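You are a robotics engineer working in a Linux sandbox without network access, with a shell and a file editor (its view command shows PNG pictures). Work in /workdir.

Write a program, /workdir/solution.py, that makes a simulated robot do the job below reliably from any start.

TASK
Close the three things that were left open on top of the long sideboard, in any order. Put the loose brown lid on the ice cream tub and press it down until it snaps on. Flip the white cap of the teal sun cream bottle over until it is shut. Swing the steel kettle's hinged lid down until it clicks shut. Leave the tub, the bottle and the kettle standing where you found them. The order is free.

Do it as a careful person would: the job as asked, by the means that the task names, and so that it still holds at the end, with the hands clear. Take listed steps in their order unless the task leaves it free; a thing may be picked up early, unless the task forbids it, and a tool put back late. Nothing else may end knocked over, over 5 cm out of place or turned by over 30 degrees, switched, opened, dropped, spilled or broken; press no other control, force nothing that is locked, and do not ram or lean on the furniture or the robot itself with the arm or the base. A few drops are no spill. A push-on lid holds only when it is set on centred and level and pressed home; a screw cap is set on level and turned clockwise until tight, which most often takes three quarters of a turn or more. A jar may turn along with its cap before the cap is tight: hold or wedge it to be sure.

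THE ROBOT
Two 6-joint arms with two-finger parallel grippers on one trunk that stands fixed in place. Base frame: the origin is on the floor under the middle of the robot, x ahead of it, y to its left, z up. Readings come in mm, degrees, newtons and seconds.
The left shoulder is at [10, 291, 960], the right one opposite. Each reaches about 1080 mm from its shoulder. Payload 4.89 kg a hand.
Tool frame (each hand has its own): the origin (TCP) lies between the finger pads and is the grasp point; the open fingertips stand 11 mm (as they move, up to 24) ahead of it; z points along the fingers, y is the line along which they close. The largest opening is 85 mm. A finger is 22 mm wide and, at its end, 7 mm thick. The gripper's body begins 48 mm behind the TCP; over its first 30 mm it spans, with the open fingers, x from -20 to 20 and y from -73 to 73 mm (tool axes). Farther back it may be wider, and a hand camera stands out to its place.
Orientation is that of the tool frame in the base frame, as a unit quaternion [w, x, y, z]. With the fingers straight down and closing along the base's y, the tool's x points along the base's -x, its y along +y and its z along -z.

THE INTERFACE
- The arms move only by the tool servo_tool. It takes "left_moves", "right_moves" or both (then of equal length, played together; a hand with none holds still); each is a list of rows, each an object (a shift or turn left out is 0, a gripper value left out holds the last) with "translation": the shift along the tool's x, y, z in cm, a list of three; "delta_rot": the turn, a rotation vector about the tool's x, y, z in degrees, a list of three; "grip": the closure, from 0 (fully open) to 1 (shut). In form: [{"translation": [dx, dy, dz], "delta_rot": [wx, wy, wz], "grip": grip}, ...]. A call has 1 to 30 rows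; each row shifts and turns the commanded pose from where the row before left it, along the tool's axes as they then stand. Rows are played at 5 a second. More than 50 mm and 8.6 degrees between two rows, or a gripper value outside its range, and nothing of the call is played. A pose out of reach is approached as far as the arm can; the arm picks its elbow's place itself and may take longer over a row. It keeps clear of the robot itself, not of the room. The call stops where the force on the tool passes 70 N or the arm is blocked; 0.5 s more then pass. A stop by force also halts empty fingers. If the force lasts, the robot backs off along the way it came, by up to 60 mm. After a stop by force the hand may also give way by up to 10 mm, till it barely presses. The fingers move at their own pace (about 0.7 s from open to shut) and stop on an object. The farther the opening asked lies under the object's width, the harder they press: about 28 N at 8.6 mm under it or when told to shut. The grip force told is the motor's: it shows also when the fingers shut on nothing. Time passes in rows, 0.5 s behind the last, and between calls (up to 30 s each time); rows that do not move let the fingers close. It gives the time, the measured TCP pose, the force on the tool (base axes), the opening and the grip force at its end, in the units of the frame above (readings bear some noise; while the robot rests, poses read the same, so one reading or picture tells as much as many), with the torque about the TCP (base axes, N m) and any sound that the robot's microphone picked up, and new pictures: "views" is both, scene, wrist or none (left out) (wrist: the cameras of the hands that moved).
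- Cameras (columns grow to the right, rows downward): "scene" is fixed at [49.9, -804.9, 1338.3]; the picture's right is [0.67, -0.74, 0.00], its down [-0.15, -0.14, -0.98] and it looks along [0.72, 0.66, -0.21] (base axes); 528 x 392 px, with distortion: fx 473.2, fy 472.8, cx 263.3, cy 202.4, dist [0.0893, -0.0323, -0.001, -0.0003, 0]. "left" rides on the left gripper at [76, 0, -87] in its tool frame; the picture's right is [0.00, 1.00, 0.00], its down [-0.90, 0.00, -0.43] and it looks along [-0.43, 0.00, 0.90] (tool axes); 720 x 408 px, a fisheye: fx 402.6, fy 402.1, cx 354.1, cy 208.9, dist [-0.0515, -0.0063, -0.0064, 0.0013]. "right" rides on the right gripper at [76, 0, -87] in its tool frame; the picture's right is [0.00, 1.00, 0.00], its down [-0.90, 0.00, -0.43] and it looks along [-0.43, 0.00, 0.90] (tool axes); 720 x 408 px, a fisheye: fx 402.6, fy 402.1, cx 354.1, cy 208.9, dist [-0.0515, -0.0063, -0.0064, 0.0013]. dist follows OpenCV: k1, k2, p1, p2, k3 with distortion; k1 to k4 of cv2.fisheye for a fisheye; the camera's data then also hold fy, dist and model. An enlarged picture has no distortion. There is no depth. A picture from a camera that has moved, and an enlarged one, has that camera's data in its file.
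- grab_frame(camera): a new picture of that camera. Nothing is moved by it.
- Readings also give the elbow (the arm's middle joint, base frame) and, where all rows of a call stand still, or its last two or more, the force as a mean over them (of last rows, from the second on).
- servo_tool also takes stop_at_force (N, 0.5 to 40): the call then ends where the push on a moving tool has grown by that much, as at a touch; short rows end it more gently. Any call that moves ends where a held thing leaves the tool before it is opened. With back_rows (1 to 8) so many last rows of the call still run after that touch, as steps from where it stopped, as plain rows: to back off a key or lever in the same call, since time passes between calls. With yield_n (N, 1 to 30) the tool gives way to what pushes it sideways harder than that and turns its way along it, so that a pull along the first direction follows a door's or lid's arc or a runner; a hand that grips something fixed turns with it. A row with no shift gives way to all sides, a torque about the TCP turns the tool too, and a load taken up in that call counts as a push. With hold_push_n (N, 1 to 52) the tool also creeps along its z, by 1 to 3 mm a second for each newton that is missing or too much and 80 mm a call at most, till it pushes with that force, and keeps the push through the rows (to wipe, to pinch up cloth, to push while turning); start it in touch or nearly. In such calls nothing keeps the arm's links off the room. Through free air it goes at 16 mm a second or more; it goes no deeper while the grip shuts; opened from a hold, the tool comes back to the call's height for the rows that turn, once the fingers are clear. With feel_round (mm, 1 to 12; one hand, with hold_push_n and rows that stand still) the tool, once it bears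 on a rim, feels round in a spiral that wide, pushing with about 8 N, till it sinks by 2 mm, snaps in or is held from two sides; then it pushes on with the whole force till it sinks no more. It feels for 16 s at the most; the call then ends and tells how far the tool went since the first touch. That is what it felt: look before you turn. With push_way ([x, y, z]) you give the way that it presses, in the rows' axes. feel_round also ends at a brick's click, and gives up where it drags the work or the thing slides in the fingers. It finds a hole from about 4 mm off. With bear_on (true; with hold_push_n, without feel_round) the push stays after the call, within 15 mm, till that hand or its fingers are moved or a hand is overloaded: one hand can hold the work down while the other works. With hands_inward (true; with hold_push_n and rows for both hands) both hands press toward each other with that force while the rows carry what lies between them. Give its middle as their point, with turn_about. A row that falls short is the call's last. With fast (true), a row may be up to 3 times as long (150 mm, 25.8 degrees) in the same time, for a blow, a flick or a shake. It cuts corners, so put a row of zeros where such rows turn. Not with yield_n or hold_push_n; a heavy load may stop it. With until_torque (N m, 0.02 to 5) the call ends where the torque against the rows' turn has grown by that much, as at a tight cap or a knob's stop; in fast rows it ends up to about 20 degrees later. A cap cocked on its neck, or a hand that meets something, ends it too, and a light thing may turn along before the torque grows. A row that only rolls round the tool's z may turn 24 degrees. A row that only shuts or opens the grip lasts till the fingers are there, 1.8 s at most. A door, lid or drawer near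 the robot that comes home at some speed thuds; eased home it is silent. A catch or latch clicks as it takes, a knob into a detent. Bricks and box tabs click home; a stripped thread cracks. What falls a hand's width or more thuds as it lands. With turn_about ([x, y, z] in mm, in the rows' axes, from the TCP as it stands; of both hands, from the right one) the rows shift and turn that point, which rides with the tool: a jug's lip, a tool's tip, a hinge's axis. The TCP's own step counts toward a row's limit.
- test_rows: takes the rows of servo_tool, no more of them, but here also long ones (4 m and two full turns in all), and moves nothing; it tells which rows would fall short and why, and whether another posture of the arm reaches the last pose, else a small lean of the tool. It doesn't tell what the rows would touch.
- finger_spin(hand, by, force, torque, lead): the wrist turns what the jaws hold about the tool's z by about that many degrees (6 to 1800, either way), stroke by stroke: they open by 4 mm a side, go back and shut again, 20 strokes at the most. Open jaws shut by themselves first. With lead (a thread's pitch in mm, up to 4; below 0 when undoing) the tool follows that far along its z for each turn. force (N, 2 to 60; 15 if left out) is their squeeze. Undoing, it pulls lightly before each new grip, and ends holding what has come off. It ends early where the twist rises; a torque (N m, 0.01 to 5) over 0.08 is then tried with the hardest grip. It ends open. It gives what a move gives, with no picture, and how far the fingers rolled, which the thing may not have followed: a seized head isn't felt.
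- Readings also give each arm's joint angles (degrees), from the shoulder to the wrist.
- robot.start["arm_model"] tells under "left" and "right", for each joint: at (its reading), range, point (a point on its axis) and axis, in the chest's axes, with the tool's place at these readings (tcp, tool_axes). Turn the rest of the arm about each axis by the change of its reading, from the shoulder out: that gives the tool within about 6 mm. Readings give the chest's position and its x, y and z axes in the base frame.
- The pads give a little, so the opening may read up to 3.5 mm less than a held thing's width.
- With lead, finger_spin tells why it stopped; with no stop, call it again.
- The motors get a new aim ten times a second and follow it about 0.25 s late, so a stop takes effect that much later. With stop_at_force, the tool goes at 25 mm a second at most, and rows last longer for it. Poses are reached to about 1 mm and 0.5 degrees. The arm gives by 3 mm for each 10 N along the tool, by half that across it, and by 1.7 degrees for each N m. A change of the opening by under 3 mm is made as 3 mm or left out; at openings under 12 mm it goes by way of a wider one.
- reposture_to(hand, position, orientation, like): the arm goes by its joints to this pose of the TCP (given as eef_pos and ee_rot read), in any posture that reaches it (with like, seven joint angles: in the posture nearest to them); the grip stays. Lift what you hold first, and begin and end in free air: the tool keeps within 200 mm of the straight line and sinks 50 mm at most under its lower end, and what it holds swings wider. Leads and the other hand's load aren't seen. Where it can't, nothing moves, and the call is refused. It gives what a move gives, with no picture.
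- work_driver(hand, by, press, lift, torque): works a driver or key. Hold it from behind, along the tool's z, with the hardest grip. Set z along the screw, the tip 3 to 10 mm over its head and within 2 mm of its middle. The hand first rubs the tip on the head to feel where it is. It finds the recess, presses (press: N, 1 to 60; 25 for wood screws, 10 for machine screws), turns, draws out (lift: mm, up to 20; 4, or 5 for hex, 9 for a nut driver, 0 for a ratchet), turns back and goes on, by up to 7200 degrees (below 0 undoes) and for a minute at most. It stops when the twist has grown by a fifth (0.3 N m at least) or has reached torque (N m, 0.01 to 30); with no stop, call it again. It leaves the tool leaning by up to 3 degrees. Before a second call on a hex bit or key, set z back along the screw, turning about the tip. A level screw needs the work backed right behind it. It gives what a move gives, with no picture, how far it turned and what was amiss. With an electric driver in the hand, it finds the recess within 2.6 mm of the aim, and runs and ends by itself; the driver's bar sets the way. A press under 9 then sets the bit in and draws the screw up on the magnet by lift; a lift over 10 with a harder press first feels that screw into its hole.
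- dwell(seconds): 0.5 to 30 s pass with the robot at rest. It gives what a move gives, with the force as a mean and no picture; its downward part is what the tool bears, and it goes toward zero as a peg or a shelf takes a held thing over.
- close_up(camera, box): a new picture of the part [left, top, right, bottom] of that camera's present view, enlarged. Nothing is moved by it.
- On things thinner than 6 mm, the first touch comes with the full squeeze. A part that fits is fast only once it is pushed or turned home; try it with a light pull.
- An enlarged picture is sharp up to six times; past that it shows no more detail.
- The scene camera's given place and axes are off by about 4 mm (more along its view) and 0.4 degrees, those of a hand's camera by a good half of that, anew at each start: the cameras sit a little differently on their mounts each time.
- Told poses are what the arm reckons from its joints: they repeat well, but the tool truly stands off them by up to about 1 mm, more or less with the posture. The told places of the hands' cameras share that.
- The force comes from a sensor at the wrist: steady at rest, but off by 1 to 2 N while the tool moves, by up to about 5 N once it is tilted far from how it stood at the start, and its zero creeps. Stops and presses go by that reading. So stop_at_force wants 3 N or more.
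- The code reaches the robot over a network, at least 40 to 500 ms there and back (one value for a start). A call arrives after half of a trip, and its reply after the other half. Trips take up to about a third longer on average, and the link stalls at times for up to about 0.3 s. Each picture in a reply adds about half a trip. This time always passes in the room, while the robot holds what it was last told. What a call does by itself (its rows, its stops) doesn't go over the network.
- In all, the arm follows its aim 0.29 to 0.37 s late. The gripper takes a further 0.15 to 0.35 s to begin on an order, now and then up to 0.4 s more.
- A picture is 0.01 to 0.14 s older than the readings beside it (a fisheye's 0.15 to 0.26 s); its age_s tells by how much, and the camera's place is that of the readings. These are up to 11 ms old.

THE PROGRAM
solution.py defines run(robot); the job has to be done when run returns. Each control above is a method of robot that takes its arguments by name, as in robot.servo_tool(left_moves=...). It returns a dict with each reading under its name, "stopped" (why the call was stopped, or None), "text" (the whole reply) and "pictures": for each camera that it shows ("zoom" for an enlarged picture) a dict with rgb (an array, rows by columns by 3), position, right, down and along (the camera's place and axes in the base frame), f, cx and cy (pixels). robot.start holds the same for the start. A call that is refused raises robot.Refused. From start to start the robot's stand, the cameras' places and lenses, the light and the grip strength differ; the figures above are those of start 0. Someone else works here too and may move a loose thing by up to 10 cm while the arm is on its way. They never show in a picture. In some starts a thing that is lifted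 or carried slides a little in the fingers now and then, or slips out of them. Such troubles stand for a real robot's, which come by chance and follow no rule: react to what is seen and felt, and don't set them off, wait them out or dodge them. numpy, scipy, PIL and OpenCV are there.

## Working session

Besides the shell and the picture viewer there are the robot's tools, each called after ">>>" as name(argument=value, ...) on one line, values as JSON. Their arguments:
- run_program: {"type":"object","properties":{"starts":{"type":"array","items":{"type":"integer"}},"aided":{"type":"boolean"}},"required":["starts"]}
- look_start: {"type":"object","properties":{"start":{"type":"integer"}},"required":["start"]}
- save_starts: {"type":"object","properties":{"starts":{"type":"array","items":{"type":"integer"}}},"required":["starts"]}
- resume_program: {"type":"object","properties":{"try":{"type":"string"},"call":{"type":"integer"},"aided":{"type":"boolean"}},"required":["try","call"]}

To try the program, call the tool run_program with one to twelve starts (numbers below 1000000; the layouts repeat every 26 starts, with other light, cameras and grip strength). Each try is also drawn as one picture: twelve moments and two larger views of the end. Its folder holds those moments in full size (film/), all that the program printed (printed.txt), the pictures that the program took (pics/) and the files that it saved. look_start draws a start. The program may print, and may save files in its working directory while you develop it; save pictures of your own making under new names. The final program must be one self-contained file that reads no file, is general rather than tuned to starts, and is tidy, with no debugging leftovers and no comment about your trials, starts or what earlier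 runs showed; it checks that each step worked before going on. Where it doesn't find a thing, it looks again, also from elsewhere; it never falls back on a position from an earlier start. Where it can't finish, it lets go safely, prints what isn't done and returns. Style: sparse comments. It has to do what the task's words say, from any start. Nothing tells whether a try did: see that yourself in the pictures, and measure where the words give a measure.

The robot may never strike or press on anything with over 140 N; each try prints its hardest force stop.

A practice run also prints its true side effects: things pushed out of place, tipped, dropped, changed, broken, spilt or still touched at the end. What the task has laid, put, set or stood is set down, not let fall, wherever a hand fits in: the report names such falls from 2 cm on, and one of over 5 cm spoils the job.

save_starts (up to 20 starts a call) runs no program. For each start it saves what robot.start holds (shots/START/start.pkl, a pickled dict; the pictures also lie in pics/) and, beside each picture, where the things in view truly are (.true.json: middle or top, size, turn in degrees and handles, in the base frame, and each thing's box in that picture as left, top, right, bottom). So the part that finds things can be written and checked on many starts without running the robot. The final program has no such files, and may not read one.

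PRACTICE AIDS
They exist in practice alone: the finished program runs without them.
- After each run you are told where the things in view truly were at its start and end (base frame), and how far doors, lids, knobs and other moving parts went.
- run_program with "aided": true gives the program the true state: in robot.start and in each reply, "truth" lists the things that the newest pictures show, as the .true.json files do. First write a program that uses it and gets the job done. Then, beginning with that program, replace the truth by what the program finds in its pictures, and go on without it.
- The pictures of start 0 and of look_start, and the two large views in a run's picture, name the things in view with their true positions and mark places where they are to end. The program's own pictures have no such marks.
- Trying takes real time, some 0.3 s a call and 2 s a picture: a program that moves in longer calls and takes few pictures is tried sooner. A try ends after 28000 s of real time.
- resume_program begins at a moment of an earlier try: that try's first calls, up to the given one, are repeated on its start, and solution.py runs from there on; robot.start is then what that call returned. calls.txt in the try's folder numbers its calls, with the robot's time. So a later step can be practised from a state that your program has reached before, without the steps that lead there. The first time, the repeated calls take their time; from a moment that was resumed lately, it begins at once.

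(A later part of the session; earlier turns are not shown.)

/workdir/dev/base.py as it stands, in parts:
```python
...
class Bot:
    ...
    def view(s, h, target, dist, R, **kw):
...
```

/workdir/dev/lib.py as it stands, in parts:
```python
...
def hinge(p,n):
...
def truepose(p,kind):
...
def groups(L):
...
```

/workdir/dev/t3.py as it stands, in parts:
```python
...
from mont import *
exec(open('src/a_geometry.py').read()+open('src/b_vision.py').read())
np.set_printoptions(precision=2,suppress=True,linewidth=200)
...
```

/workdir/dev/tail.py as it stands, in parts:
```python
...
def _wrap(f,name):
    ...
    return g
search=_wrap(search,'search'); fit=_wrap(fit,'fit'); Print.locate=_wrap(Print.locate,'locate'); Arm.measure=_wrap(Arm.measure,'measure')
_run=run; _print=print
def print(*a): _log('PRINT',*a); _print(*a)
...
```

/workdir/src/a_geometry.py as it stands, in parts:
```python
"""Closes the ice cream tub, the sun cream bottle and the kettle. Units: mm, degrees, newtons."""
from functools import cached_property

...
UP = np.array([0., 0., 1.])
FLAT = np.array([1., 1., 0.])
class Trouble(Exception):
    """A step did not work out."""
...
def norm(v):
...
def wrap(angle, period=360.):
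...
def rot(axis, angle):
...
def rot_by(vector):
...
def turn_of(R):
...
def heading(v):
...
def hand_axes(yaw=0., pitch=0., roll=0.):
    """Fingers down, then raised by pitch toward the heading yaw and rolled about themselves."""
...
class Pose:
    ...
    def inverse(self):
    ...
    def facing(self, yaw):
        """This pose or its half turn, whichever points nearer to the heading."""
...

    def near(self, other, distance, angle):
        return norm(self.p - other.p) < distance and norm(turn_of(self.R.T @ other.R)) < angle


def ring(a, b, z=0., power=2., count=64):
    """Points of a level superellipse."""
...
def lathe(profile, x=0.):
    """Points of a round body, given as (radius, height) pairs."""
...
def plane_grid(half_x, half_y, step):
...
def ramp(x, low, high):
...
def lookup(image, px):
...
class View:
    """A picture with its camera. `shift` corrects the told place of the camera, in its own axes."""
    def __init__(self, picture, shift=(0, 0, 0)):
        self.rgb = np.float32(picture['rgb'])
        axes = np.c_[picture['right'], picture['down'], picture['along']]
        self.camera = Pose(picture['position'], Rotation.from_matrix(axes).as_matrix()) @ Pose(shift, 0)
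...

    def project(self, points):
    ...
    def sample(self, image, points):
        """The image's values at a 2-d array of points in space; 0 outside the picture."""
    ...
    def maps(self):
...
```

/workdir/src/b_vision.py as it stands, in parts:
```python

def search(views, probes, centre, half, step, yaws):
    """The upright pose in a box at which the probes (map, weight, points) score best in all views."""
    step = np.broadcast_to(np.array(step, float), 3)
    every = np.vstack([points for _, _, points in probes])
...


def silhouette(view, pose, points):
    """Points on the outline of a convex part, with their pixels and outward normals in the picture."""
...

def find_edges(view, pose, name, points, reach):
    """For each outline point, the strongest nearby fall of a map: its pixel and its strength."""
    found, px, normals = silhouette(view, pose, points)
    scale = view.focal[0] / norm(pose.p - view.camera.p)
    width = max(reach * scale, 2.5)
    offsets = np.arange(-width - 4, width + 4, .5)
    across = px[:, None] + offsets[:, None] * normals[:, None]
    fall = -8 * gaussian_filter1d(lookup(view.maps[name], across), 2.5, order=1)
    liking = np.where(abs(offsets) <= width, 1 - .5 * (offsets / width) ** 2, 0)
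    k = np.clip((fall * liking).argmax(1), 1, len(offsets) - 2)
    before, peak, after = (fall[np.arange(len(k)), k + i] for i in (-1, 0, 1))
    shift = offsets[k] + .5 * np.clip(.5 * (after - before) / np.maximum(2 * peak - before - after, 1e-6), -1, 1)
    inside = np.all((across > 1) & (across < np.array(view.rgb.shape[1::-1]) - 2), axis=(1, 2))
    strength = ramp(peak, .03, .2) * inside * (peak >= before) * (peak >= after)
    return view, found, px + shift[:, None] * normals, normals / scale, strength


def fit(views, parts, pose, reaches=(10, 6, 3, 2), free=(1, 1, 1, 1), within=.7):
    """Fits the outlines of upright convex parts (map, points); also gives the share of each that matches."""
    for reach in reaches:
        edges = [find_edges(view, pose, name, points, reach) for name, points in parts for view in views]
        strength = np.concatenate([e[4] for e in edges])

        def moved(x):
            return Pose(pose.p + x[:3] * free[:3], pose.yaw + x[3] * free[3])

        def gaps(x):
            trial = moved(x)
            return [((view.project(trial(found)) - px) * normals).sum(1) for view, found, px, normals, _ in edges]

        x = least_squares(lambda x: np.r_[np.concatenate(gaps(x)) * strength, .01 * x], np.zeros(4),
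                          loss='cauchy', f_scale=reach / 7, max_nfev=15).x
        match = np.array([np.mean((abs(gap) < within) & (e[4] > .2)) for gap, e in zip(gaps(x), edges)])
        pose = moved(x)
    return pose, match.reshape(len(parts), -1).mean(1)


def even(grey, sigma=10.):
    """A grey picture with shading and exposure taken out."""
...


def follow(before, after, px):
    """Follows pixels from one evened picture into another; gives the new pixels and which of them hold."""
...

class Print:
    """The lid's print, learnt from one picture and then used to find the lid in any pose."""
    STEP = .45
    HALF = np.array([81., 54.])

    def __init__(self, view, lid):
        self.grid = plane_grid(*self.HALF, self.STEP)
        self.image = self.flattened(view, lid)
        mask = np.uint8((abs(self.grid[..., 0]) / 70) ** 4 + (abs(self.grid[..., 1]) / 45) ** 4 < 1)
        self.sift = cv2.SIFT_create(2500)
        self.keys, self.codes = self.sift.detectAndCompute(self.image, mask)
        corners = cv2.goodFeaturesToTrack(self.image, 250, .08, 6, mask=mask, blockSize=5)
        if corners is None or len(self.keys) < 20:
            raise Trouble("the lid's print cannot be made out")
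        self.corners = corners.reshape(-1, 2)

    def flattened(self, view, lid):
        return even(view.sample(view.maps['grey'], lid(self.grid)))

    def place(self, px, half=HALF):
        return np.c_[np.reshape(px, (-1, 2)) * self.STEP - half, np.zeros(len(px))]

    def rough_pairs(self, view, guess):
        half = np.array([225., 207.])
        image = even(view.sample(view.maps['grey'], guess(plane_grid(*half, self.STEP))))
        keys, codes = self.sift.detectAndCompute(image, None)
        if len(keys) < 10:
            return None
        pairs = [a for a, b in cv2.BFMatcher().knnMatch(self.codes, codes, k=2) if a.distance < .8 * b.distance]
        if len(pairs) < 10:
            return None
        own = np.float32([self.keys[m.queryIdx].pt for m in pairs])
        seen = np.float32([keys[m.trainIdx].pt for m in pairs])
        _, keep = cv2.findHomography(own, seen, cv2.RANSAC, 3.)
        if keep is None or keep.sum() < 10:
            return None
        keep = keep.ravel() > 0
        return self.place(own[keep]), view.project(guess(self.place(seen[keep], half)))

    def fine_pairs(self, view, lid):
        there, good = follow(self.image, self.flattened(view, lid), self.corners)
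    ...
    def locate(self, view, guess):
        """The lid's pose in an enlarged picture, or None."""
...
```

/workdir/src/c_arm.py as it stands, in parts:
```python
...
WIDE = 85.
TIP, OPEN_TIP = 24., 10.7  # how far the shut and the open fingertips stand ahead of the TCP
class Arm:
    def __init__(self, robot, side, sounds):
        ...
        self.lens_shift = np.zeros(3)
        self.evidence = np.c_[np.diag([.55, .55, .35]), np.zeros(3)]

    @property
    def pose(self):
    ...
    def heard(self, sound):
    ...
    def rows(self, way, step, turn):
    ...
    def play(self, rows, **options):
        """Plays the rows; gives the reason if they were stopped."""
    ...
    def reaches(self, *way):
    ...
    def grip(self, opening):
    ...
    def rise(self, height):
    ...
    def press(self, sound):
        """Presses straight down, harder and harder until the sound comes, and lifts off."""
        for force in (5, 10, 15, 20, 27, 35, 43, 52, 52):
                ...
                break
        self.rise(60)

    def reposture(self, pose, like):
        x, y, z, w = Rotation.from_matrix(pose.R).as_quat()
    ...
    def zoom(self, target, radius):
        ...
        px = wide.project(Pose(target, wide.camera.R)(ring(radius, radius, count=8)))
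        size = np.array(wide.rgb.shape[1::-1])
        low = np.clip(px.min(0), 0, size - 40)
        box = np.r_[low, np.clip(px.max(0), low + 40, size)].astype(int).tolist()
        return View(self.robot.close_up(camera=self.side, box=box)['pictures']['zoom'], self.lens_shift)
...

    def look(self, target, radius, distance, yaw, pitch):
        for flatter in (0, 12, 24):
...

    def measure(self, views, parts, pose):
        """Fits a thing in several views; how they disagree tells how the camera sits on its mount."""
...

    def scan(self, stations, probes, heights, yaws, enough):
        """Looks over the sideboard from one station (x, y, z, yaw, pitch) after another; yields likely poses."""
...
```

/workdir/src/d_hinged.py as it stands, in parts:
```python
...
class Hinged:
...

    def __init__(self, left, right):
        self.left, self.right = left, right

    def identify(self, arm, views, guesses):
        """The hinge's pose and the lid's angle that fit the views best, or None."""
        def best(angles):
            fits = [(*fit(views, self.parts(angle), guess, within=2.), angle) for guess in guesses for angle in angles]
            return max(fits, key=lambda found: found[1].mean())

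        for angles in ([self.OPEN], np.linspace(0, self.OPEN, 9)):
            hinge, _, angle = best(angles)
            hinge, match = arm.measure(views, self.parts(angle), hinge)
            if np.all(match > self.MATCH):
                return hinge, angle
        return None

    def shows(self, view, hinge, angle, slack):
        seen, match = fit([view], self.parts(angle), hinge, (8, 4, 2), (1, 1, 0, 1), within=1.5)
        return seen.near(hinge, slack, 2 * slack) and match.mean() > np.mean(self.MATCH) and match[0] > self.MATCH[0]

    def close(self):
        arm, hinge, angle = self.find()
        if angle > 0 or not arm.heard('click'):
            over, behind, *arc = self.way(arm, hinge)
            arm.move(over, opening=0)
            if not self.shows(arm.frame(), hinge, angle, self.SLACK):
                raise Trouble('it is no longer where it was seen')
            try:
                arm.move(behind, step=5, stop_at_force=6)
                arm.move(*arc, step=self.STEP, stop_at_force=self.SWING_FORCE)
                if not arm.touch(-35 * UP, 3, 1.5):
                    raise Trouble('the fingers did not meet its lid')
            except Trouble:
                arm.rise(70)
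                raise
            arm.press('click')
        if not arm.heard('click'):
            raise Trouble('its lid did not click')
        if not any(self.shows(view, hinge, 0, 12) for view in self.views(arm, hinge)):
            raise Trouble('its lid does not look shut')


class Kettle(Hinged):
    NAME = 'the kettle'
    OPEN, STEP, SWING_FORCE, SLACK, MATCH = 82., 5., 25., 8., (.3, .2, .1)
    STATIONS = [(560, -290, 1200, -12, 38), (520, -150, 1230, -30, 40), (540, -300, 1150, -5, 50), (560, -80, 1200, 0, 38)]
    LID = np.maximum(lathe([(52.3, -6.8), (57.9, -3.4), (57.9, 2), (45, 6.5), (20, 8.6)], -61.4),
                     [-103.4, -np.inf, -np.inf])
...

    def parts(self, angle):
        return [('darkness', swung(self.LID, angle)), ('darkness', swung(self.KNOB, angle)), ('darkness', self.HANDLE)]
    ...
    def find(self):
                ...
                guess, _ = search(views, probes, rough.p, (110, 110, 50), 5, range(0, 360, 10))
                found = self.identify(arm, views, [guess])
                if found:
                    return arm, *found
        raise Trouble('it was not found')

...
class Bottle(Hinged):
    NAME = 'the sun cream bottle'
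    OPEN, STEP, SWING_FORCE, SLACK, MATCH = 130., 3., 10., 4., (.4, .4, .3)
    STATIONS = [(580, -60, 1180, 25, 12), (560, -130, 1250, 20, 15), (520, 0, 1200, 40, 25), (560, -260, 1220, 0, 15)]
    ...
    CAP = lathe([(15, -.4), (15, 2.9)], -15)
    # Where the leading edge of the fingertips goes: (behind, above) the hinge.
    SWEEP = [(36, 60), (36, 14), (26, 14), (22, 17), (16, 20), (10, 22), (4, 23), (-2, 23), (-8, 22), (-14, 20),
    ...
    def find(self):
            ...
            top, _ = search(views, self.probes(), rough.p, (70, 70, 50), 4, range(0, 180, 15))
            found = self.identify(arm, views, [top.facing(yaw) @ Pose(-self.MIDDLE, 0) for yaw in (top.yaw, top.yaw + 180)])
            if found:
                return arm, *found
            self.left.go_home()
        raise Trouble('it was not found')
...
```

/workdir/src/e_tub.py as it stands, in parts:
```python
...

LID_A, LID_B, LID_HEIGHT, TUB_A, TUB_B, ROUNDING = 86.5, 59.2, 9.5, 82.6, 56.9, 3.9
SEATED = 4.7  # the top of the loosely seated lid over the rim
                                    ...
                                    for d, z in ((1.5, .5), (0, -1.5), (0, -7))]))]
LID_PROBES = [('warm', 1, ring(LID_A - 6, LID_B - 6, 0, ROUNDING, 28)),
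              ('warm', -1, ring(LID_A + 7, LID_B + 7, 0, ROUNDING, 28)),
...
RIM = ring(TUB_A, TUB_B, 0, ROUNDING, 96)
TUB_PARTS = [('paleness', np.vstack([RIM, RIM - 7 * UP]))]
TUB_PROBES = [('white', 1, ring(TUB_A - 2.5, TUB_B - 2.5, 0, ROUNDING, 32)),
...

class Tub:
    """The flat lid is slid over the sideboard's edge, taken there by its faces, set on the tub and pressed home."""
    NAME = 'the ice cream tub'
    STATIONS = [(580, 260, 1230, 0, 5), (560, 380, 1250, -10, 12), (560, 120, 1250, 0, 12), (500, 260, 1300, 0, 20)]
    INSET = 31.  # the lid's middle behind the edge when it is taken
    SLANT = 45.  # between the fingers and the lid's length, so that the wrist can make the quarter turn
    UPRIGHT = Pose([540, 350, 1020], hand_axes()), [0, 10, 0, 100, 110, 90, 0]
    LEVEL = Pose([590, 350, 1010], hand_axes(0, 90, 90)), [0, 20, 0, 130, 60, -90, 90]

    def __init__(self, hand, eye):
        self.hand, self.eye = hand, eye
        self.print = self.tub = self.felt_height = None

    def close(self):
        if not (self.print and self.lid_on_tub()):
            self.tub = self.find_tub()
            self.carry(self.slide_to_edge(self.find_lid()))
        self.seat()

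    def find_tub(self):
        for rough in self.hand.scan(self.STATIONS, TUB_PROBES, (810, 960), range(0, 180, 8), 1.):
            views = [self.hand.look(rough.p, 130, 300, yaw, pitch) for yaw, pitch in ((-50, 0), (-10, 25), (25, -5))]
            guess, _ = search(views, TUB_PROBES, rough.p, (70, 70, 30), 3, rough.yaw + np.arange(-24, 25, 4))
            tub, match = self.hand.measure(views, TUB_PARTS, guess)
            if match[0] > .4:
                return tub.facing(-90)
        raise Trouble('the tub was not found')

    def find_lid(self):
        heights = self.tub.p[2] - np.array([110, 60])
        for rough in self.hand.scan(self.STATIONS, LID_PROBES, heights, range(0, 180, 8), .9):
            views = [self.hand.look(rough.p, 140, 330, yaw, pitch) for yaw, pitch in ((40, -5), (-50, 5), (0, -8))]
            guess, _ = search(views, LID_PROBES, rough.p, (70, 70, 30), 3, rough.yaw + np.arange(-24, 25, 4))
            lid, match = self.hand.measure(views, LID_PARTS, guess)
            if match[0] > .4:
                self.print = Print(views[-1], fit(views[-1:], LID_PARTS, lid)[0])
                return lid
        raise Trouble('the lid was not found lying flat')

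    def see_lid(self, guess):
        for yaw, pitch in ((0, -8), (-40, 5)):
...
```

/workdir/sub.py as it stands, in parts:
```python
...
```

View /workdir/v/a.png

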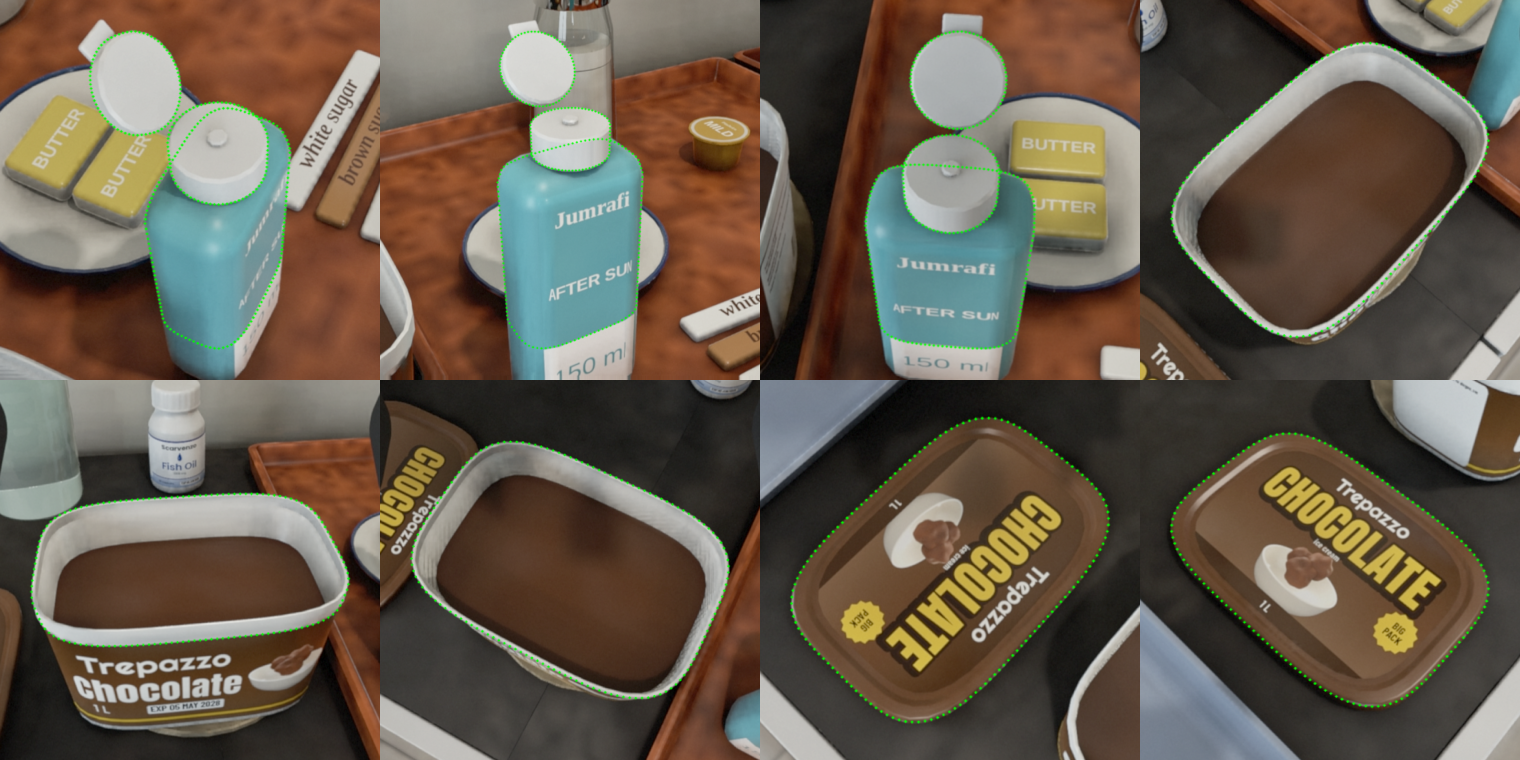

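```bash
cd /workdir && python3 - <<'EOF'
from sub import *
f='src/b_vision.py'
between(f,'def find_edges','def even','''def find_edges(view, pose, name, points, reach):
    """For each outline point, the strongest nearby fall of a map: point, pixel, normal (mm a pixel), strength."""
    found, px, normals = silhouette(view, pose, points)
    scale = view.focal[0] / norm(pose.p - view.camera.p)
    width = max(reach * scale, 2.5)
    offsets = np.arange(-width - 4, width + 4, .5)
    across = px[:, None] + offsets[:, None] * normals[:, None]
    fall = -8 * gaussian_filter1d(lookup(view.maps[name], across), 2.5, order=1)
    liking = np.where(abs(offsets) <= width, 1 - .5 * (offsets / width) ** 2, 0)
    k = np.clip((fall * liking).argmax(1), 1, len(offsets) - 2)
    before, peak, after = (fall[np.arange(len(k)), k + i] for i in (-1, 0, 1))
    shift = offsets[k] + .5 * np.clip(.5 * (after - before) / np.maximum(2 * peak - before - after, 1e-6), -1, 1)
    inside = np.all((across > 1) & (across < view.size - 2), axis=(1, 2))
    strength = ramp(peak, .03, .2) * inside * (peak >= before) * (peak >= after)
    return found, px + shift[:, None] * normals, normals / scale, strength


def fit(views, parts, pose, reaches=(10, 6, 3, 2), within=.8):
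    """Fits the outlines of upright convex parts (map, points) along with a small shift of the camera on its mount."""
    def placed(x, view=None):
        return Pose(pose.p + x[:3] - (view.camera.R @ x[4:] if view else 0), pose.yaw + x[3])

    def gaps(x, edges):
        return [((view.project(placed(x, view)(found)) - px) * normals).sum(1) for view, found, px, normals, _ in edges]

    def cost(x, edges, scale):
        gap = np.concatenate([gap * edge[-1] for gap, edge in zip(gaps(x, edges), edges)]) / scale
        return np.r_[scale * np.sign(gap) * np.sqrt(np.log1p(gap ** 2)), x * [.01, .01, .01, .01, .8, .8, .5]]

    x = np.zeros(7)
    for reach in reaches:
        edges = [(view, *find_edges(view, placed(x, view), *part, reach)) for part in parts for view in views]
        x = least_squares(cost, x, args=(edges, reach / 5), max_nfev=15).x
    match = [np.mean((abs(gap) < within) & (edge[-1] > .2)) for gap, edge in zip(gaps(x, edges), edges)]
    return Fit(placed(x), np.reshape(match, (len(parts), -1)).mean(1), x[4:])


''')
sub(f,'\n\ndef search(','\n\nFit = namedtuple(\'Fit\', \'pose match lens_shift\')  # match: the share of each part\'s outline that is seen\n\n\ndef search(')
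sub(f,"    STEP = .45\n","    STEP, DEPTH = .45, 0.\n")
sub(f,"self.grid = plane_grid(*self.HALF, self.STEP)","self.grid = plane_grid(*self.HALF, self.STEP) - self.DEPTH * UP")
sub(f,"np.zeros(len(px))]","np.full(len(px), -self.DEPTH)]")
sub(f,"guess(plane_grid(*half, self.STEP))","guess(plane_grid(*half, self.STEP) - self.DEPTH * UP)")
f='src/a_geometry.py'
sub(f,'from functools','from collections import namedtuple\nfrom functools')
sub(f,"        axes = np.c_[picture","        self.size = np.array(self.rgb.shape[1::-1])\n        axes = np.c_[picture")
f='src/e_tub.py'
between(f,'LID_A, LID_B, LID_HEIGHT','LID_PROBES','''LID_A, LID_B, LID_HEIGHT, TUB_A, TUB_B, ROUNDING = 85.4, 58.45, 9.5, 81.2, 55.9, 3.94
SEATED = 4.7  # the top of the loosely seated lid over the rim
LID_PARTS = [('redness', ring(LID_A, LID_B, -.5, ROUNDING, 96))]
''')
sub(f,"np.vstack([RIM, RIM - 7 * UP])","np.vstack([RIM, ring(TUB_A - 1.1, TUB_B - 1.1, -10.7, ROUNDING, 96)])")
f='src/d_hinged.py'
between(f,'    BODY =','    # Where the leading','''    BODY = np.vstack([ring(17.2 - d, 27.5 - d, z, 3.7) for d, z in ((4.2, -17.2), (1.4, -19.2), (0, -24.2), (0, -90))]) + MIDDLE
    COLLAR = lathe([(14.75, -1.4), (14.75, -12.8)]) + MIDDLE
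    CAP = lathe([(14.75, -1.7), (14.75, 1.9)]) + MIDDLE
''')
between(f,'    LID = np.max','    def parts','''    LID = np.maximum(lathe([(52.8, -6.6), (57.9, -1.3), (57.9, 2.1), (45, 5.5), (20, 8.2)], -61.4),
                     [-103.5, -np.inf, -np.inf])
    KNOB = lathe([(8.5, 17.8), (11.5, 20.3), (11.5, 24.5), (7.5, 27.5)], -74.3)
    HANDLE = np.vstack([lathe([(9.7, -24)], 54.3), lathe([(9.7, -125)], 68.1)])

''')
EOF
cat > dev/t12.py <<'EOF'
exec(open('dev/lib.py').read())
Bn=pickle.load(open('dev/bundle.pkl','rb')); K=Kettle(0,0); B=Bottle(0,0); rng=np.random.default_rng(0)
P=dict(kettle=K.parts(82),bottle=B.parts(130),tub=TUB_PARTS,lid=LID_PARTS); R={k:[] for k in P}; Z={}
for r in sorted(glob.glob('runs/01[34]_*/log.pkl')):
    L=pickle.load(open(r,'rb')); G=groups(L)
    for k in P:
        T=truepose(G[k][0],k); o=Bn[r,k]; T=Pose(T.p+o[:3],T.yaw+o[3])
        f=fit([View(p) for p in G[k]],P[k],Pose(T.p+rng.uniform(-5,5,3),T.yaw+rng.uniform(-3,3)))
        R[k].append(np.r_[f.pose.p-T.p,wrap(f.pose.yaw-T.yaw),f.lens_shift-Bn[r,G[k][0]['cam']][:3],f.match])
    def V(p):
        v=View(p); m=Bn[r,p['cam']]; v.camera=v.camera@Pose(m[:3],rot_by(m[3:])); return v
    w=[p for p in L if 'take/watch' in p['tag']]
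    if w:
        s=[p for p in L if 'slide_to_edge/see_lid' in p['tag']][0]; v=V(G['lid'][2]); l=fit([v],LID_PARTS,T).pose
        for dz in (0,2,4):
            Print.DEPTH=dz; pr=Print(v,l); a=pr.locate(V(s),truepose(s,'lid')); b=pr.locate(V(w[0]),a)
            Z.setdefault(dz,[]).append(np.r_[b.p-a.p,pr.locate(V(G['lid'][0]),l).p-l.p,pr.locate(V(G['lid'][1]),l).p-l.p,l.p-T.p])
for k in R: print(k); print(np.array(R[k]).round(2))
for k in Z: print(k,np.array(Z[k]).round(1))
EOF
time python3 dev/t12.py
```

```text
kettle
[[-0.13  0.16 -0.51  0.15  0.28 -0.6  -0.26  0.62  0.63  0.14]
 [ 0.42  0.9   0.53  0.15  0.78  0.01 -0.41  0.63  0.68  0.17]
 [ 0.38  1.03  0.74  0.04  1.44 -0.02 -1.22  0.61  0.57  0.2 ]
 [ 0.09  0.94 -0.2   0.09  1.1  -0.1  -1.35  0.61  0.53  0.18]
 [ 1.46  4.42 -1.4   0.45  3.39 -1.3  -2.37  0.55  0.57  0.16]
 [ 0.95  1.29 -1.16 -0.02  2.09 -0.84  0.2   0.6   0.61  0.2 ]
 [-0.79 -2.46 -0.82 -0.09 -0.78  0.01  0.09  0.64  0.59  0.19]
 [-0.    1.16 -0.8   0.34  0.57 -0.96 -1.52  0.65  0.6   0.21]
 [ 0.02  0.49  0.08  0.16  0.43  0.17 -0.34  0.59  0.6   0.18]]
bottle
[[ 0.39  0.24 -0.88  0.36  0.16 -0.16  0.67  0.81  0.95  0.7 ]
 [ 0.36 -0.08 -1.06 -0.01  0.18 -0.61  0.7   0.84  0.96  0.68]
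 [ 0.08  0.1  -1.17  0.09 -0.43 -0.62  0.71  0.83  0.93  0.69]
 [ 0.08  0.08 -1.91 -0.15  0.63 -0.96  1.8   0.88  0.96  0.75]
 [ 0.6   0.39 -0.65  0.35  0.15 -0.87  0.6   0.85  0.94  0.74]
 [ 0.61 -0.77 -1.78 -0.16 -0.73 -0.6   1.83  0.75  0.93  0.66]
 [ 0.07 -0.53 -0.86 -0.58 -1.3   0.1   0.53  0.82  0.96  0.7 ]
 [ 0.3  -0.12 -1.52  0.15 -0.04 -1.67  1.37  0.84  0.93  0.72]
 [ 0.08  0.01 -0.76  0.17 -0.04 -0.67  0.42  0.83  0.94  0.69]]
tub
[[-0.14 -0.54 -0.04  0.19 -0.45 -0.87  0.01  0.94]
 [ 0.15  0.17  0.49  0.01  0.41 -0.07 -0.38  0.93]
 [ 0.23 -0.33  0.46  0.16 -0.78  0.43 -0.37  0.95]
 [-0.6   0.17 -1.58 -0.21  0.59 -1.32  1.03  0.96]
 [ 0.33  0.8   0.59  0.27  0.56 -0.58 -0.34  0.93]
 [-0.14 -0.85 -0.17  0.13 -0.84 -0.48  0.16  0.95]
 [-0.01  0.06  0.08 -0.31 -1.09  0.41 -0.32  0.96]
 [-0.09  0.35  0.32  0.05  0.41 -1.13 -0.23  0.95]
 [-0.12  0.41  0.66  0.18  0.27 -0.22 -0.67  0.95]]
lid
[[ 0.13 -0.3   1.62  0.15 -0.39  0.02 -1.32  0.88]
 [-0.39  0.18 -0.75 -0.01  0.46 -0.99  0.73  0.89]
 [-0.23  0.   -0.12  0.11 -0.59 -0.14  0.14  0.85]
 [-1.06 -0.1  -1.7  -0.25  0.72 -1.42  1.39  0.84]
 [ 0.08  0.65  0.3   0.22  0.31 -0.86  0.06  0.9 ]
 [ 0.09 -0.54 -0.86  0.09 -0.5  -0.63  0.96  0.88]
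 [ 0.18 -0.46 -0.79 -0.24 -1.55  0.48  0.68  0.82]
 [-0.13  0.39 -0.71  0.02  0.47 -1.65  0.98  0.91]
 [-0.13  0.28  1.27  0.17  0.24 -0.05 -1.13  0.86]]
0 [[-0.1 -3.4  1.1 -0.4 -0.3 -0.1  0.   0.5  0.4  0.   0.1  0.1]
 [-0.4 -3.8  2.1  0.   0.1 -0.4  0.   0.6 -0.1 -0.  -0.1  0.4]
 [-1.1 -4.4  2.3  0.1  0.6 -0.1 -0.2  0.2  0.5 -0.2 -0.2 -0. ]
 [-0.3 -3.9  1.7 -0.3 -0.5 -0.4 -0.3  0.6 -0.   0.2 -0.   0.3]
 [ 0.8 -3.3  1.2 -0.   0.  -0.2 -0.4  0.4 -0.3  0.1 -0.   0.4]]
2 [[ -3.  -13.    8.5  -0.4   0.1  -0.1   0.1  -0.3   0.6   0.    0.1   0.1]
 [ -4.  -16.8  13.2  -0.1   0.5  -0.3   0.1  -0.2   0.1  -0.   -0.1   0.4]
 [ -4.7 -17.6  13.4   0.    1.1  -0.1  -0.2  -0.6   0.7  -0.2  -0.2  -0. ]
 [ -0.2  -1.3   1.1  -0.4   0.   -0.4  -0.2  -0.2   0.2   0.2  -0.    0.3]
 [  0.6  -0.6   0.6  -0.1   0.5  -0.2  -0.3  -0.4  -0.1   0.1  -0.    0.4]]
4 [[ -3.7 -13.3   6.8  -0.5   0.6  -0.    0.2  -1.1   0.8   0.    0.1   0.1]
 [ -4.3 -15.5  10.1  -0.1   1.   -0.3   0.2  -1.    0.3  -0.   -0.1   0.4]
 [ -1.1   0.8   1.2  -0.    1.5  -0.1  -0.1  -1.4   0.9  -0.2  -0.2  -0. ]
 [ -4.2 -15.7   9.5  -0.5   0.5  -0.3  -0.1  -0.9   0.4   0.2  -0.    0.3]
 [  0.4   2.   -0.1  -0.2   1.   -0.2  -0.3  -1.3   0.1   0.1  -0.    0.4]]
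real	0m25.143s
user	0m24.867s
sys	0m3.485s
```

```bash
cd /workdir && python3 - <<'EOF'
from sub import *
f='src/b_vision.py'
between(f,'class Print:',None,'''class Print:
    """The lid's print, learnt from one picture and then used to find the lid in any pose."""
    STEP = .45
    HALF = np.array([81., 54.])
    SUNK = Pose([0, 0, -2.5], 0)

    def __init__(self, view, lid):
        self.image = self.flattened(view, lid @ self.SUNK, self.HALF)
        mask = np.uint8(((plane_grid(*self.HALF, self.STEP)[..., :2] / [68, 42]) ** 4).sum(2) < 1)
        self.sift = cv2.SIFT_create(6000)
        self.keys, self.codes = self.sift.detectAndCompute(self.image, mask)
        corners = cv2.goodFeaturesToTrack(self.image, 250, .08, 6, mask=mask, blockSize=5)
        if corners is None or len(self.keys) < 20:
            raise Trouble("the lid's print cannot be made out")
        self.corners = corners.reshape(-1, 2)

    def flattened(self, view, plane, half):
        return even(view.sample(view.maps['grey'], plane(plane_grid(*half, self.STEP))))

    def place(self, px, half=HALF):
        return np.c_[px * self.STEP - half, np.zeros(len(px))]

    def rough_pairs(self, view, plane):
        half = np.array([225., 207.])
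        keys, codes = self.sift.detectAndCompute(self.flattened(view, plane, half), None)
        if len(keys) < 10:
            return None
        pairs = [a for a, b in cv2.BFMatcher().knnMatch(self.codes, codes, k=2) if a.distance < .8 * b.distance]
        if len(pairs) < 10:
            return None
        own = np.float32([self.keys[m.queryIdx].pt for m in pairs])
        seen = np.float32([keys[m.trainIdx].pt for m in pairs])
        _, keep = cv2.findHomography(own, seen, cv2.RANSAC, 3.)
        if keep is None or keep.sum() < 10:
            return None
        keep = keep.ravel() > 0
        return self.place(own[keep]), view.project(plane(self.place(seen[keep], half)))

    def fine_pairs(self, view, plane):
        there, good = follow(self.image, self.flattened(view, plane, self.HALF), self.corners)
        if good.sum() < 25:
            return None
        return self.place(self.corners[good]), view.project(plane(self.place(there[good])))

    @staticmethod
    def solve(view, points, px):
        """The better of the two poses that a flat pattern allows, with its error in pixels."""
        _, turns, shifts, _ = cv2.solvePnPGeneric(points, (px - view.centre) / view.focal, np.eye(3), None,
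                                                  flags=cv2.SOLVEPNP_IPPE)
        best = None, np.inf
        for turn, shift in zip(turns, shifts):
            if np.isfinite([turn, shift]).all():
                plane = view.camera @ Pose(shift.ravel(), cv2.Rodrigues(turn)[0])
                found = least_squares(lambda x: (view.project((plane @ Pose(x[:3], rot_by(x[3:])))(points)) - px).ravel(),
                                      np.zeros(6), loss='soft_l1', f_scale=.3)
                if np.median(abs(found.fun)) < best[1]:
                    best = plane @ Pose(found.x[:3], rot_by(found.x[3:])), np.median(abs(found.fun))
        return best

    def locate(self, view, guess):
        """The lid's pose in an enlarged picture, or None."""
        plane = guess @ self.SUNK
        for finder in (self.rough_pairs, self.fine_pairs, self.fine_pairs):
            pairs = plane and finder(view, plane)
            if not pairs:
                return None
            plane, error = self.solve(view, *pairs)
        self.last = len(pairs[0]), round(error, 2)
        return (plane @ self.SUNK.inverse).facing(guess.yaw) if error < .7 else None
''')
sub('dev/t12.py','Print.DEPTH=dz','Print.SUNK=Pose([0,0,-dz],0)')
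sub('dev/t12.py','(0,2,4)','(2.5,)')
sub('dev/t12.py','np.r_[b.p-a.p,','np.r_[pr.last,b.p-a.p,')
sub('dev/t12.py','for k in R: print(k); print(np.array(R[k]).round(2))\n','')
EOF
time python3 dev/t12.py
```

```text
2.5 [[116.    0.   -0.   -0.1   0.2  -0.5   0.3  -0.1   0.1  -0.5   0.7   0.    0.1   0.1]
 [116.    0.1  -0.4  -0.4   1.3  -0.1   0.7  -0.3   0.1  -0.4   0.2  -0.   -0.1   0.4]
 [115.    0.   -1.1  -1.1   1.6   0.    1.2  -0.1  -0.1  -0.9   0.8  -0.2  -0.2  -0. ]
 [111.    0.1  -0.2  -0.8   1.   -0.4   0.1  -0.4  -0.2  -0.4   0.3   0.2  -0.    0.3]
 [112.    0.    0.5   0.    0.4  -0.1   0.7  -0.2  -0.3  -0.6  -0.    0.1  -0.    0.4]]
real	0m12.818s
user	0m12.745s
sys	0m1.343s
```

```bash
cd /workdir && python3 - <<'EOF'
from sub import *
sub('src/b_vision.py',"        self.last = len(pairs[0]), round(error, 2)\n","")
sub('src/b_vision.py',"error < .7","error < .4")
f='src/c_arm.py'
between(f,'    def measure(','    def scan(','')
sub(f,"        self.evidence = np.c_[np.diag([.55, .55, .35]), np.zeros(3)]\n","")
sub(f,"""        size = np.array(wide.rgb.shape[1::-1])
        low = np.clip(px.min(0), 0, size - 40)
        box = np.r_[low, np.clip(px.max(0), low + 40, size)]""","""        low = np.clip(px.min(0), 0, wide.size - 40)
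        box = np.r_[low, np.clip(px.max(0), low + 40, wide.size)]""")
f='src/d_hinged.py'
between(f,'    def __init__(self, left','class Kettle','''    def __init__(self, left, right):
        self.left, self.right, self.hinge = left, right, None

    def identify(self, arm, views, guesses):
        """The angle at which the lid stands, or None if the thing is not there; also notes the hinge's pose."""
        for angles in ([self.OPEN], np.linspace(0, self.OPEN, 12)):
            fits = [(fit(views, self.parts(angle), guess), angle) for guess in guesses for angle in angles]
            found, angle = max(fits, key=lambda pair: pair[0].match.mean())
            if np.all(found.match > self.MATCH):
                self.hinge = found.pose
                arm.lens_shift += found.lens_shift
                return angle
        return None

    def shows(self, view, angle, slack):
        found = fit([view], self.parts(angle), self.hinge, (8, 4, 2), within=1.2)
        return found.match[0] > self.MATCH[0] and found.pose.apart(self.hinge) < slack

    def close(self):
        arm, angle = self.find()
        if angle > 0 or not arm.heard('click'):
            arm.sounds.clear()
            over, behind, *arc = self.way(arm, self.hinge)
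            arm.move(over, opening=0)
            if not self.shows(arm.frame(), angle, self.SLACK):
                raise Trouble('it is no longer where it was seen')
            try:
                arm.move(behind, step=5, stop_at_force=6)
                arm.move(*arc, step=self.STEP, stop_at_force=self.SWING_FORCE)
                if not arm.touch(-35 * UP, 3, 1.5):
                    raise Trouble('the fingers did not meet its lid')
                arm.press('click')
            finally:
                arm.rise(70)
        if not arm.heard('click'):
            raise Trouble('its lid did not click')
        if not any(self.shows(view, 0, 15) for view in self.views(arm, self.hinge)):
            raise Trouble('its lid does not look shut')


''')
sub(f,"8., (.3, .2, .1)","10., (.3, .2, .04)")
sub(f,"4., (.4, .4, .3)","5., (.5, .5, .35)")
sub(f,'''                found = self.identify(arm, views, [guess])
                if found:
                    return arm, *found
''','''                standing = self.identify(arm, views, [guess])
                if standing is not None:
                    return arm, standing
''')
between(f,"            found = self.identify(arm, views, [top","            self.left.go_home()",'''            sides = [self.hinge.yaw] if self.hinge else [top.yaw, top.yaw + 180]
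            standing = self.identify(arm, views, [top.facing(yaw) @ Pose(-self.MIDDLE, 0) for yaw in sides])
            if standing is not None:
                return arm, standing
''')
sub('src/c_arm.py','''until the sound comes, and lifts off."""''','''until the sound comes."""''')
sub('src/c_arm.py','''                break
        self.rise(60)
''','''                break
''')
sub('src/a_geometry.py','''    def near(self, other''','''    def apart(self, other):
        return norm((self.p - other.p) * FLAT)

    def near(self, other''')
f='src/e_tub.py'
between(f,'class Tub:',None,'''class Tub:
    """The flat lid is slid over the sideboard's edge, taken there by its faces, set on the tub and pressed home."""
    NAME = 'the ice cream tub'
    STATIONS = [(580, 260, 1230, 0, 5), (560, 380, 1250, -10, 12), (560, 120, 1250, 0, 12), (500, 260, 1300, 0, 20)]
    UPRIGHT = Pose([540, 350, 1020], hand_axes()), [0, 10, 0, 100, 110, 90, 0]
    LEVEL = Pose([590, 350, 1010], hand_axes(0, 90, 90)), [0, 20, 0, 130, 60, -90, 90]
    INSET = 31.  # the lid's middle behind the edge when it is taken
    CARRY = 70.  # over the rim, so that the lid clears it even if it sags
    AJAR = 38.

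    def __init__(self, hand, eye):
        self.hand, self.eye = hand, eye
        self.print = self.tub = self.edge = self.felt_height = self.held = None

    def close(self):
        if not (self.print and self.lid_on_tub()):
            self.tub = self.find_tub()
            self.carry(self.slide_to_edge(self.find_lid()))
        self.seat()

    def find(self, name, probes, parts, heights, sights):
        for rough in self.hand.scan(self.STATIONS, probes, heights, range(0, 180, 8), .9):
            views = [self.hand.look(rough.p, 140, 330, yaw, pitch) for yaw, pitch in sights]
            guess, _ = search(views, probes, rough.p, (70, 70, 30), 3, rough.yaw + np.arange(-24, 25, 4))
            found = fit(views, parts, guess)
            if found.match[0] > .5:
                self.hand.lens_shift += found.lens_shift
                return found.pose, views[-1]
        raise Trouble(f'the {name} was not found')

    def find_tub(self):
        return self.find('tub', TUB_PROBES, TUB_PARTS, (810, 960), ((-50, 0), (-10, 25), (25, -5)))[0].facing(-90)

    def find_lid(self):
        heights = self.tub.p[2] - np.array([110, 60])
        lid, view = self.find('lid', LID_PROBES, LID_PARTS, heights, ((40, -5), (-50, 0), (0, -8)))
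        self.print = Print(view, fit([view], LID_PARTS, lid).pose)
        return lid

    def find_edge(self, lid):
        for aside in (0, -120, 120):
            near = lid.p + [-90, aside, -LID_HEIGHT]
            self.hand.move(self.hand.aimed(near, 330, 0, 0))
            edge, score = search([self.hand.frame()], EDGE_PROBES, near, (220, 0, 0), 2, range(-30, 31))
            if score > 1:
                return edge
        raise Trouble("the sideboard's edge was not found")

    def see_lid(self, guess):
        for yaw, pitch in ((0, -8), (-40, 5)):
            lid = self.print.locate(self.hand.look(guess.p, 140, 330, yaw, pitch), guess)
            if lid:
                return lid
        return None

    def lid_on_tub(self):
        lid = self.see_lid(self.tub + SEATED * UP)
        return lid if lid and lid.p[2] > self.tub.p[2] - 10 and lid.tilt < 20 else None

    def meet(self, lid, opening):
        """Sets the fingertips on the middle of the lid."""
        hand, axes = self.hand, hand_axes(wrap(lid.yaw, 90))
        hand.move(Pose(lid.p + 120 * UP, axes), Pose(lid.p + 45 * UP, axes), step=20, opening=opening)
        if not hand.touch(-50 * UP) or hand.pose.p[2] > lid.p[2] + 36:
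            hand.rise(100)
            raise Trouble('the fingers did not meet the lid')

    def drag(self, lid, goal, force, step):
        """Slides the lid to the goal under the fingertips."""
        hand = self.hand
        hand.play([{}] * 3, hold_push_n=force)
        end = Pose(goal.p * FLAT, goal.yaw) @ Pose(lid.p * FLAT, lid.yaw).inverse @ hand.pose
        hand.play(hand.rows([end], step, step / 2) + [{}, {}], hold_push_n=force)
        hand.rise(100)

    def slide_to_edge(self, lid):
        self.edge = self.edge or self.find_edge(lid)
        lane, tub = self.edge.inverse(lid.p)[1], self.edge.inverse(self.tub(RIM))[:, 1]
        lane = max(lane, tub.max() + LID_B + 20) if lane > tub.mean() else min(lane, tub.min() - LID_B - 20)
        goal = self.edge @ Pose([self.INSET, lane, LID_HEIGHT], 0)
        lid = lid.facing(goal.yaw)
        for _ in range(5):
            off = goal.inverse @ lid
            if -12 < off.p[0] < 4 and abs(off.p[1]) < 12 and abs(off.yaw) < 4:
                return Pose([*lid.p[:2], self.felt_height or lid.p[2]], lid.yaw)
            self.meet(lid, WIDE)
            self.felt_height = self.hand.pose.p[2] - OPEN_TIP
            self.drag(lid, goal @ Pose([-4, 0, 0], 0), 5, 5)
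            lid = self.see_lid(goal)
            if not lid:
                break
        raise Trouble('the lid could not be slid to the edge')

    def holding(self):
        return 4 < self.hand.opening < 16

    def carry(self, lid):
        hand = self.hand
        hand.move(self.UPRIGHT[0])
        hand.reposture(*self.LEVEL)
        try:
            self.take(lid)
            self.set_down(self.bring_over())
        finally:
            if self.holding():
                self.put_back(lid)
            hand.rise(max(980 - hand.pose.p[2], 10))
            hand.move(self.LEVEL[0])
            self.eye.go_home()
            hand.reposture(*self.UPRIGHT)

    def way_in(self, lid):
        """The fingers come at the lid's end as aslant as the wrist allows, to leave it room for the quarter turn."""
        def way(slant):
            axes = hand_axes(lid.yaw + slant, 90, 90)
            grasp = Pose(lid([15 - LID_A, 0, -LID_HEIGHT / 2]) - TIP * axes[:, 2], axes)
            before = grasp + -45 * lid.R[:, 0]
            return Pose(before.p + 110 * UP, rot('z', -10) @ axes), before, grasp

        for slant in range(45, 20, -3):
            if self.hand.reaches(*way(slant + 2)):
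                return way(slant)
        raise Trouble('the lid is out of reach')

    def take(self, lid):
        hand = self.hand
        above, before, grasp = self.way_in(lid)
        hand.move(above, before, step=25, opening=self.AJAR)
        if not hand.touch(grasp.p - hand.pose.p, 6, 5):
            seen = self.print.locate(self.eye.look(lid.p, 135, 560, 65, 15), lid)
            if seen and seen.near(lid, 12, 6):
                hand.grip(0)
                if self.holding():
                    self.held = hand.pose.inverse @ lid
                    hand.move(hand.pose + (self.tub.p[2] + self.CARRY - lid.p[2]) * UP, step=15)
                    return
                hand.grip(self.AJAR)
        hand.move(before, step=8)
        raise Trouble('the lid could not be taken')

    def watch_lid(self):
        """The held lid as the other hand sees it."""
        guess = self.hand.pose @ self.held
        for radius in (130, 180):
            lid = self.holding() and self.print.locate(self.eye.zoom(guess.p, radius), guess)
            if lid:
                self.held = self.hand.pose.inverse @ lid
                return lid
        raise Trouble('the lid was lost on the way')

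    def watch_tub(self):
        """The tub as the other hand sees it; that hand then stays put to watch the lid come."""
        guess = self.tub
        for yaw in (55, 55, 40, 65):
            tub, match, _ = fit([self.eye.look(guess.p, 125, 450, yaw, 17)], TUB_PARTS, guess)
            if match[0] > .5 and tub.near(guess, 20, 10):
                self.tub = self.tub if tub.near(self.tub, 8, 2) else tub
                return tub
            guess = search([self.eye.frame()], TUB_PROBES, self.tub.p, (160, 160, 0), 3, range(0, 180, 4))[0].facing(-90)
        raise Trouble('the tub was lost from sight')

    def bring(self, goal, step=18, **options):
        """Moves the held lid's middle straight to the goal."""
        start = self.hand.pose @ self.held
        spin = turn_of(start.R.T @ goal.R)
        way = [Pose(start.p + share * (goal.p - start.p), start.R @ rot_by(share * spin)) @ self.held.inverse
               for share in np.linspace(0, 1, int(norm(spin) / 15) + 2)[1:]]
        if not self.hand.reaches(*way):
            raise Trouble('the wrist cannot turn the lid that far')
        self.hand.move(*way, step=step, turn=4, **options)

    def bring_over(self):
        start = self.hand.pose @ self.held
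        self.eye.go_look(start.p, 450, 65, 20)
        self.watch_lid()
        for _ in range(3):
            self.bring(Pose(start.p, start.yaw))
            tub = self.watch_tub()
            self.bring(tub + self.CARRY * UP)
            seen, match, _ = fit([self.eye.zoom(tub.p, 125)], TUB_PARTS, tub, (3, 2))
            if match[0] > .25 and seen.near(tub, 4, 1.5):
                return tub
        self.bring(Pose(start.p, start.yaw))
        raise Trouble('the tub is no longer where it was seen')

    def set_down(self, tub):
        """The far skirt goes just beyond the far rim, where it catches when the lower finger is drawn out."""
        hand = self.hand
        for _ in range(7):
            lid = self.watch_lid()
            sag = np.degrees(np.arccos(min(abs(self.held.R[1, 2]), 1)))
            if sag > 25 or lid.apart(tub) > 45:
                raise Trouble('the lid has slid too far in the fingers')
            goal = tub @ Pose([3.5, 0, 25 + sag / 2], rot('y', 1.5))
            if lid.near(goal, 2, .8) and lid.apart(goal) < .8:
                break
            self.bring(goal, 5, stop_at_force=8)
        if not hand.touch(-28 * UP, 3.5, 1.):
            raise Trouble("the tub's rim was not felt")
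        hand.move(hand.pose + 7.5 * UP, opening=20)
        hand.move(hand.pose + -45 * tub.R[:, 0], step=3)

    def put_back(self, lid):
        """Lays the held lid down where it was taken, with the hand level."""
        hand = self.hand
        hand.rise(max(self.tub.p[2] + self.CARRY - hand.pose.p[2], 5))
        now = hand.pose @ self.held
        slant = wrap(heading(hand.pose.R[:, 2]) - now.yaw)
        axes = hand_axes(lid.yaw + np.clip(slant, -20, 40), 90, 90)
        place = Pose(lid.p - axes @ self.held.p * FLAT - LID_HEIGHT / 2 * UP, axes)
        hand.move(place + 160 * UP, place + 100 * UP, step=15, turn=4)
        hand.touch(place.p - hand.pose.p, 8, 4)
        hand.grip(self.AJAR)
        hand.move(hand.pose + -45 * lid.R[:, 0], step=8)

    def seat(self):
        """Nudges the lid until it lies level round the rim, then presses it on."""
        pressed = False
        for _ in range(10):
            lid = self.lid_on_tub()
            if not lid:
                raise Trouble('the lid is not on the tub')
            if self.hand.heard('snap') and lid.tilt < 2:
                return
            askew = abs(wrap(lid.yaw - self.tub.yaw))
            pressed = lid.tilt < 1.1 and askew < 3 and not pressed
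            if pressed:
                self.meet(lid, 0)
                self.hand.press('snap')
                self.hand.rise(100)
            else:
                # The skirt rides on the rim at the lid's high side, so the tub lies that way.
                uphill = -lid.R[:, 2] * FLAT / max(norm(lid.R[:2, 2]), .02)
                self.tub += uphill * max(3.5 - (self.tub.p - lid.p) @ uphill, 0)
                self.meet(lid, WIDE if askew > 1.5 else 0)
                self.drag(lid, self.tub, 3, 1)
        raise Trouble('the lid did not snap on')
''')
between('src/c_arm.py','    def look(','    def scan(','''    def go_look(self, target, distance, yaw, pitch):
        """Aims the camera as asked or, where the arm is too short, more nearly from the shoulder."""
        straight = heading(target - self.base)
        for share in (0, .25, .5, 1):
            pose = self.aimed(target, distance, yaw + share * (straight - yaw) / 2, min(pitch + 36 * share, 50))
            if self.reaches(pose):
                return self.move(pose, opening=WIDE)
        raise Trouble(f'the {self.side} hand cannot get near enough to look')

    def look(self, target, radius, distance, yaw, pitch):
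        self.go_look(target, distance, yaw, pitch)
        return self.zoom(target, radius)

''')
sub('dev/tail.py',"; Arm.measure=_wrap(Arm.measure,'measure')","; Fit.__repr__=lambda s:f'{s.pose} {s.match} {s.lens_shift}'")
EOF
cat > rep.py <<'EOF'
import sys,glob,re
pat=sys.argv[2] if len(sys.argv)>2 else 'PRINT|STOP|CRASH'
for f in sorted(glob.glob(f'runs/{sys.argv[1]}*/log.txt')):
    print('==',f.split('/')[1])
    for l in open(f):
        if re.search(pat,l): print(re.sub(r' +',' ',l.rstrip())[:210])
EOF
cat src/*.py dev/tail.py > solution.py && python3 -c "import solution"
```

```text
(no output)
```

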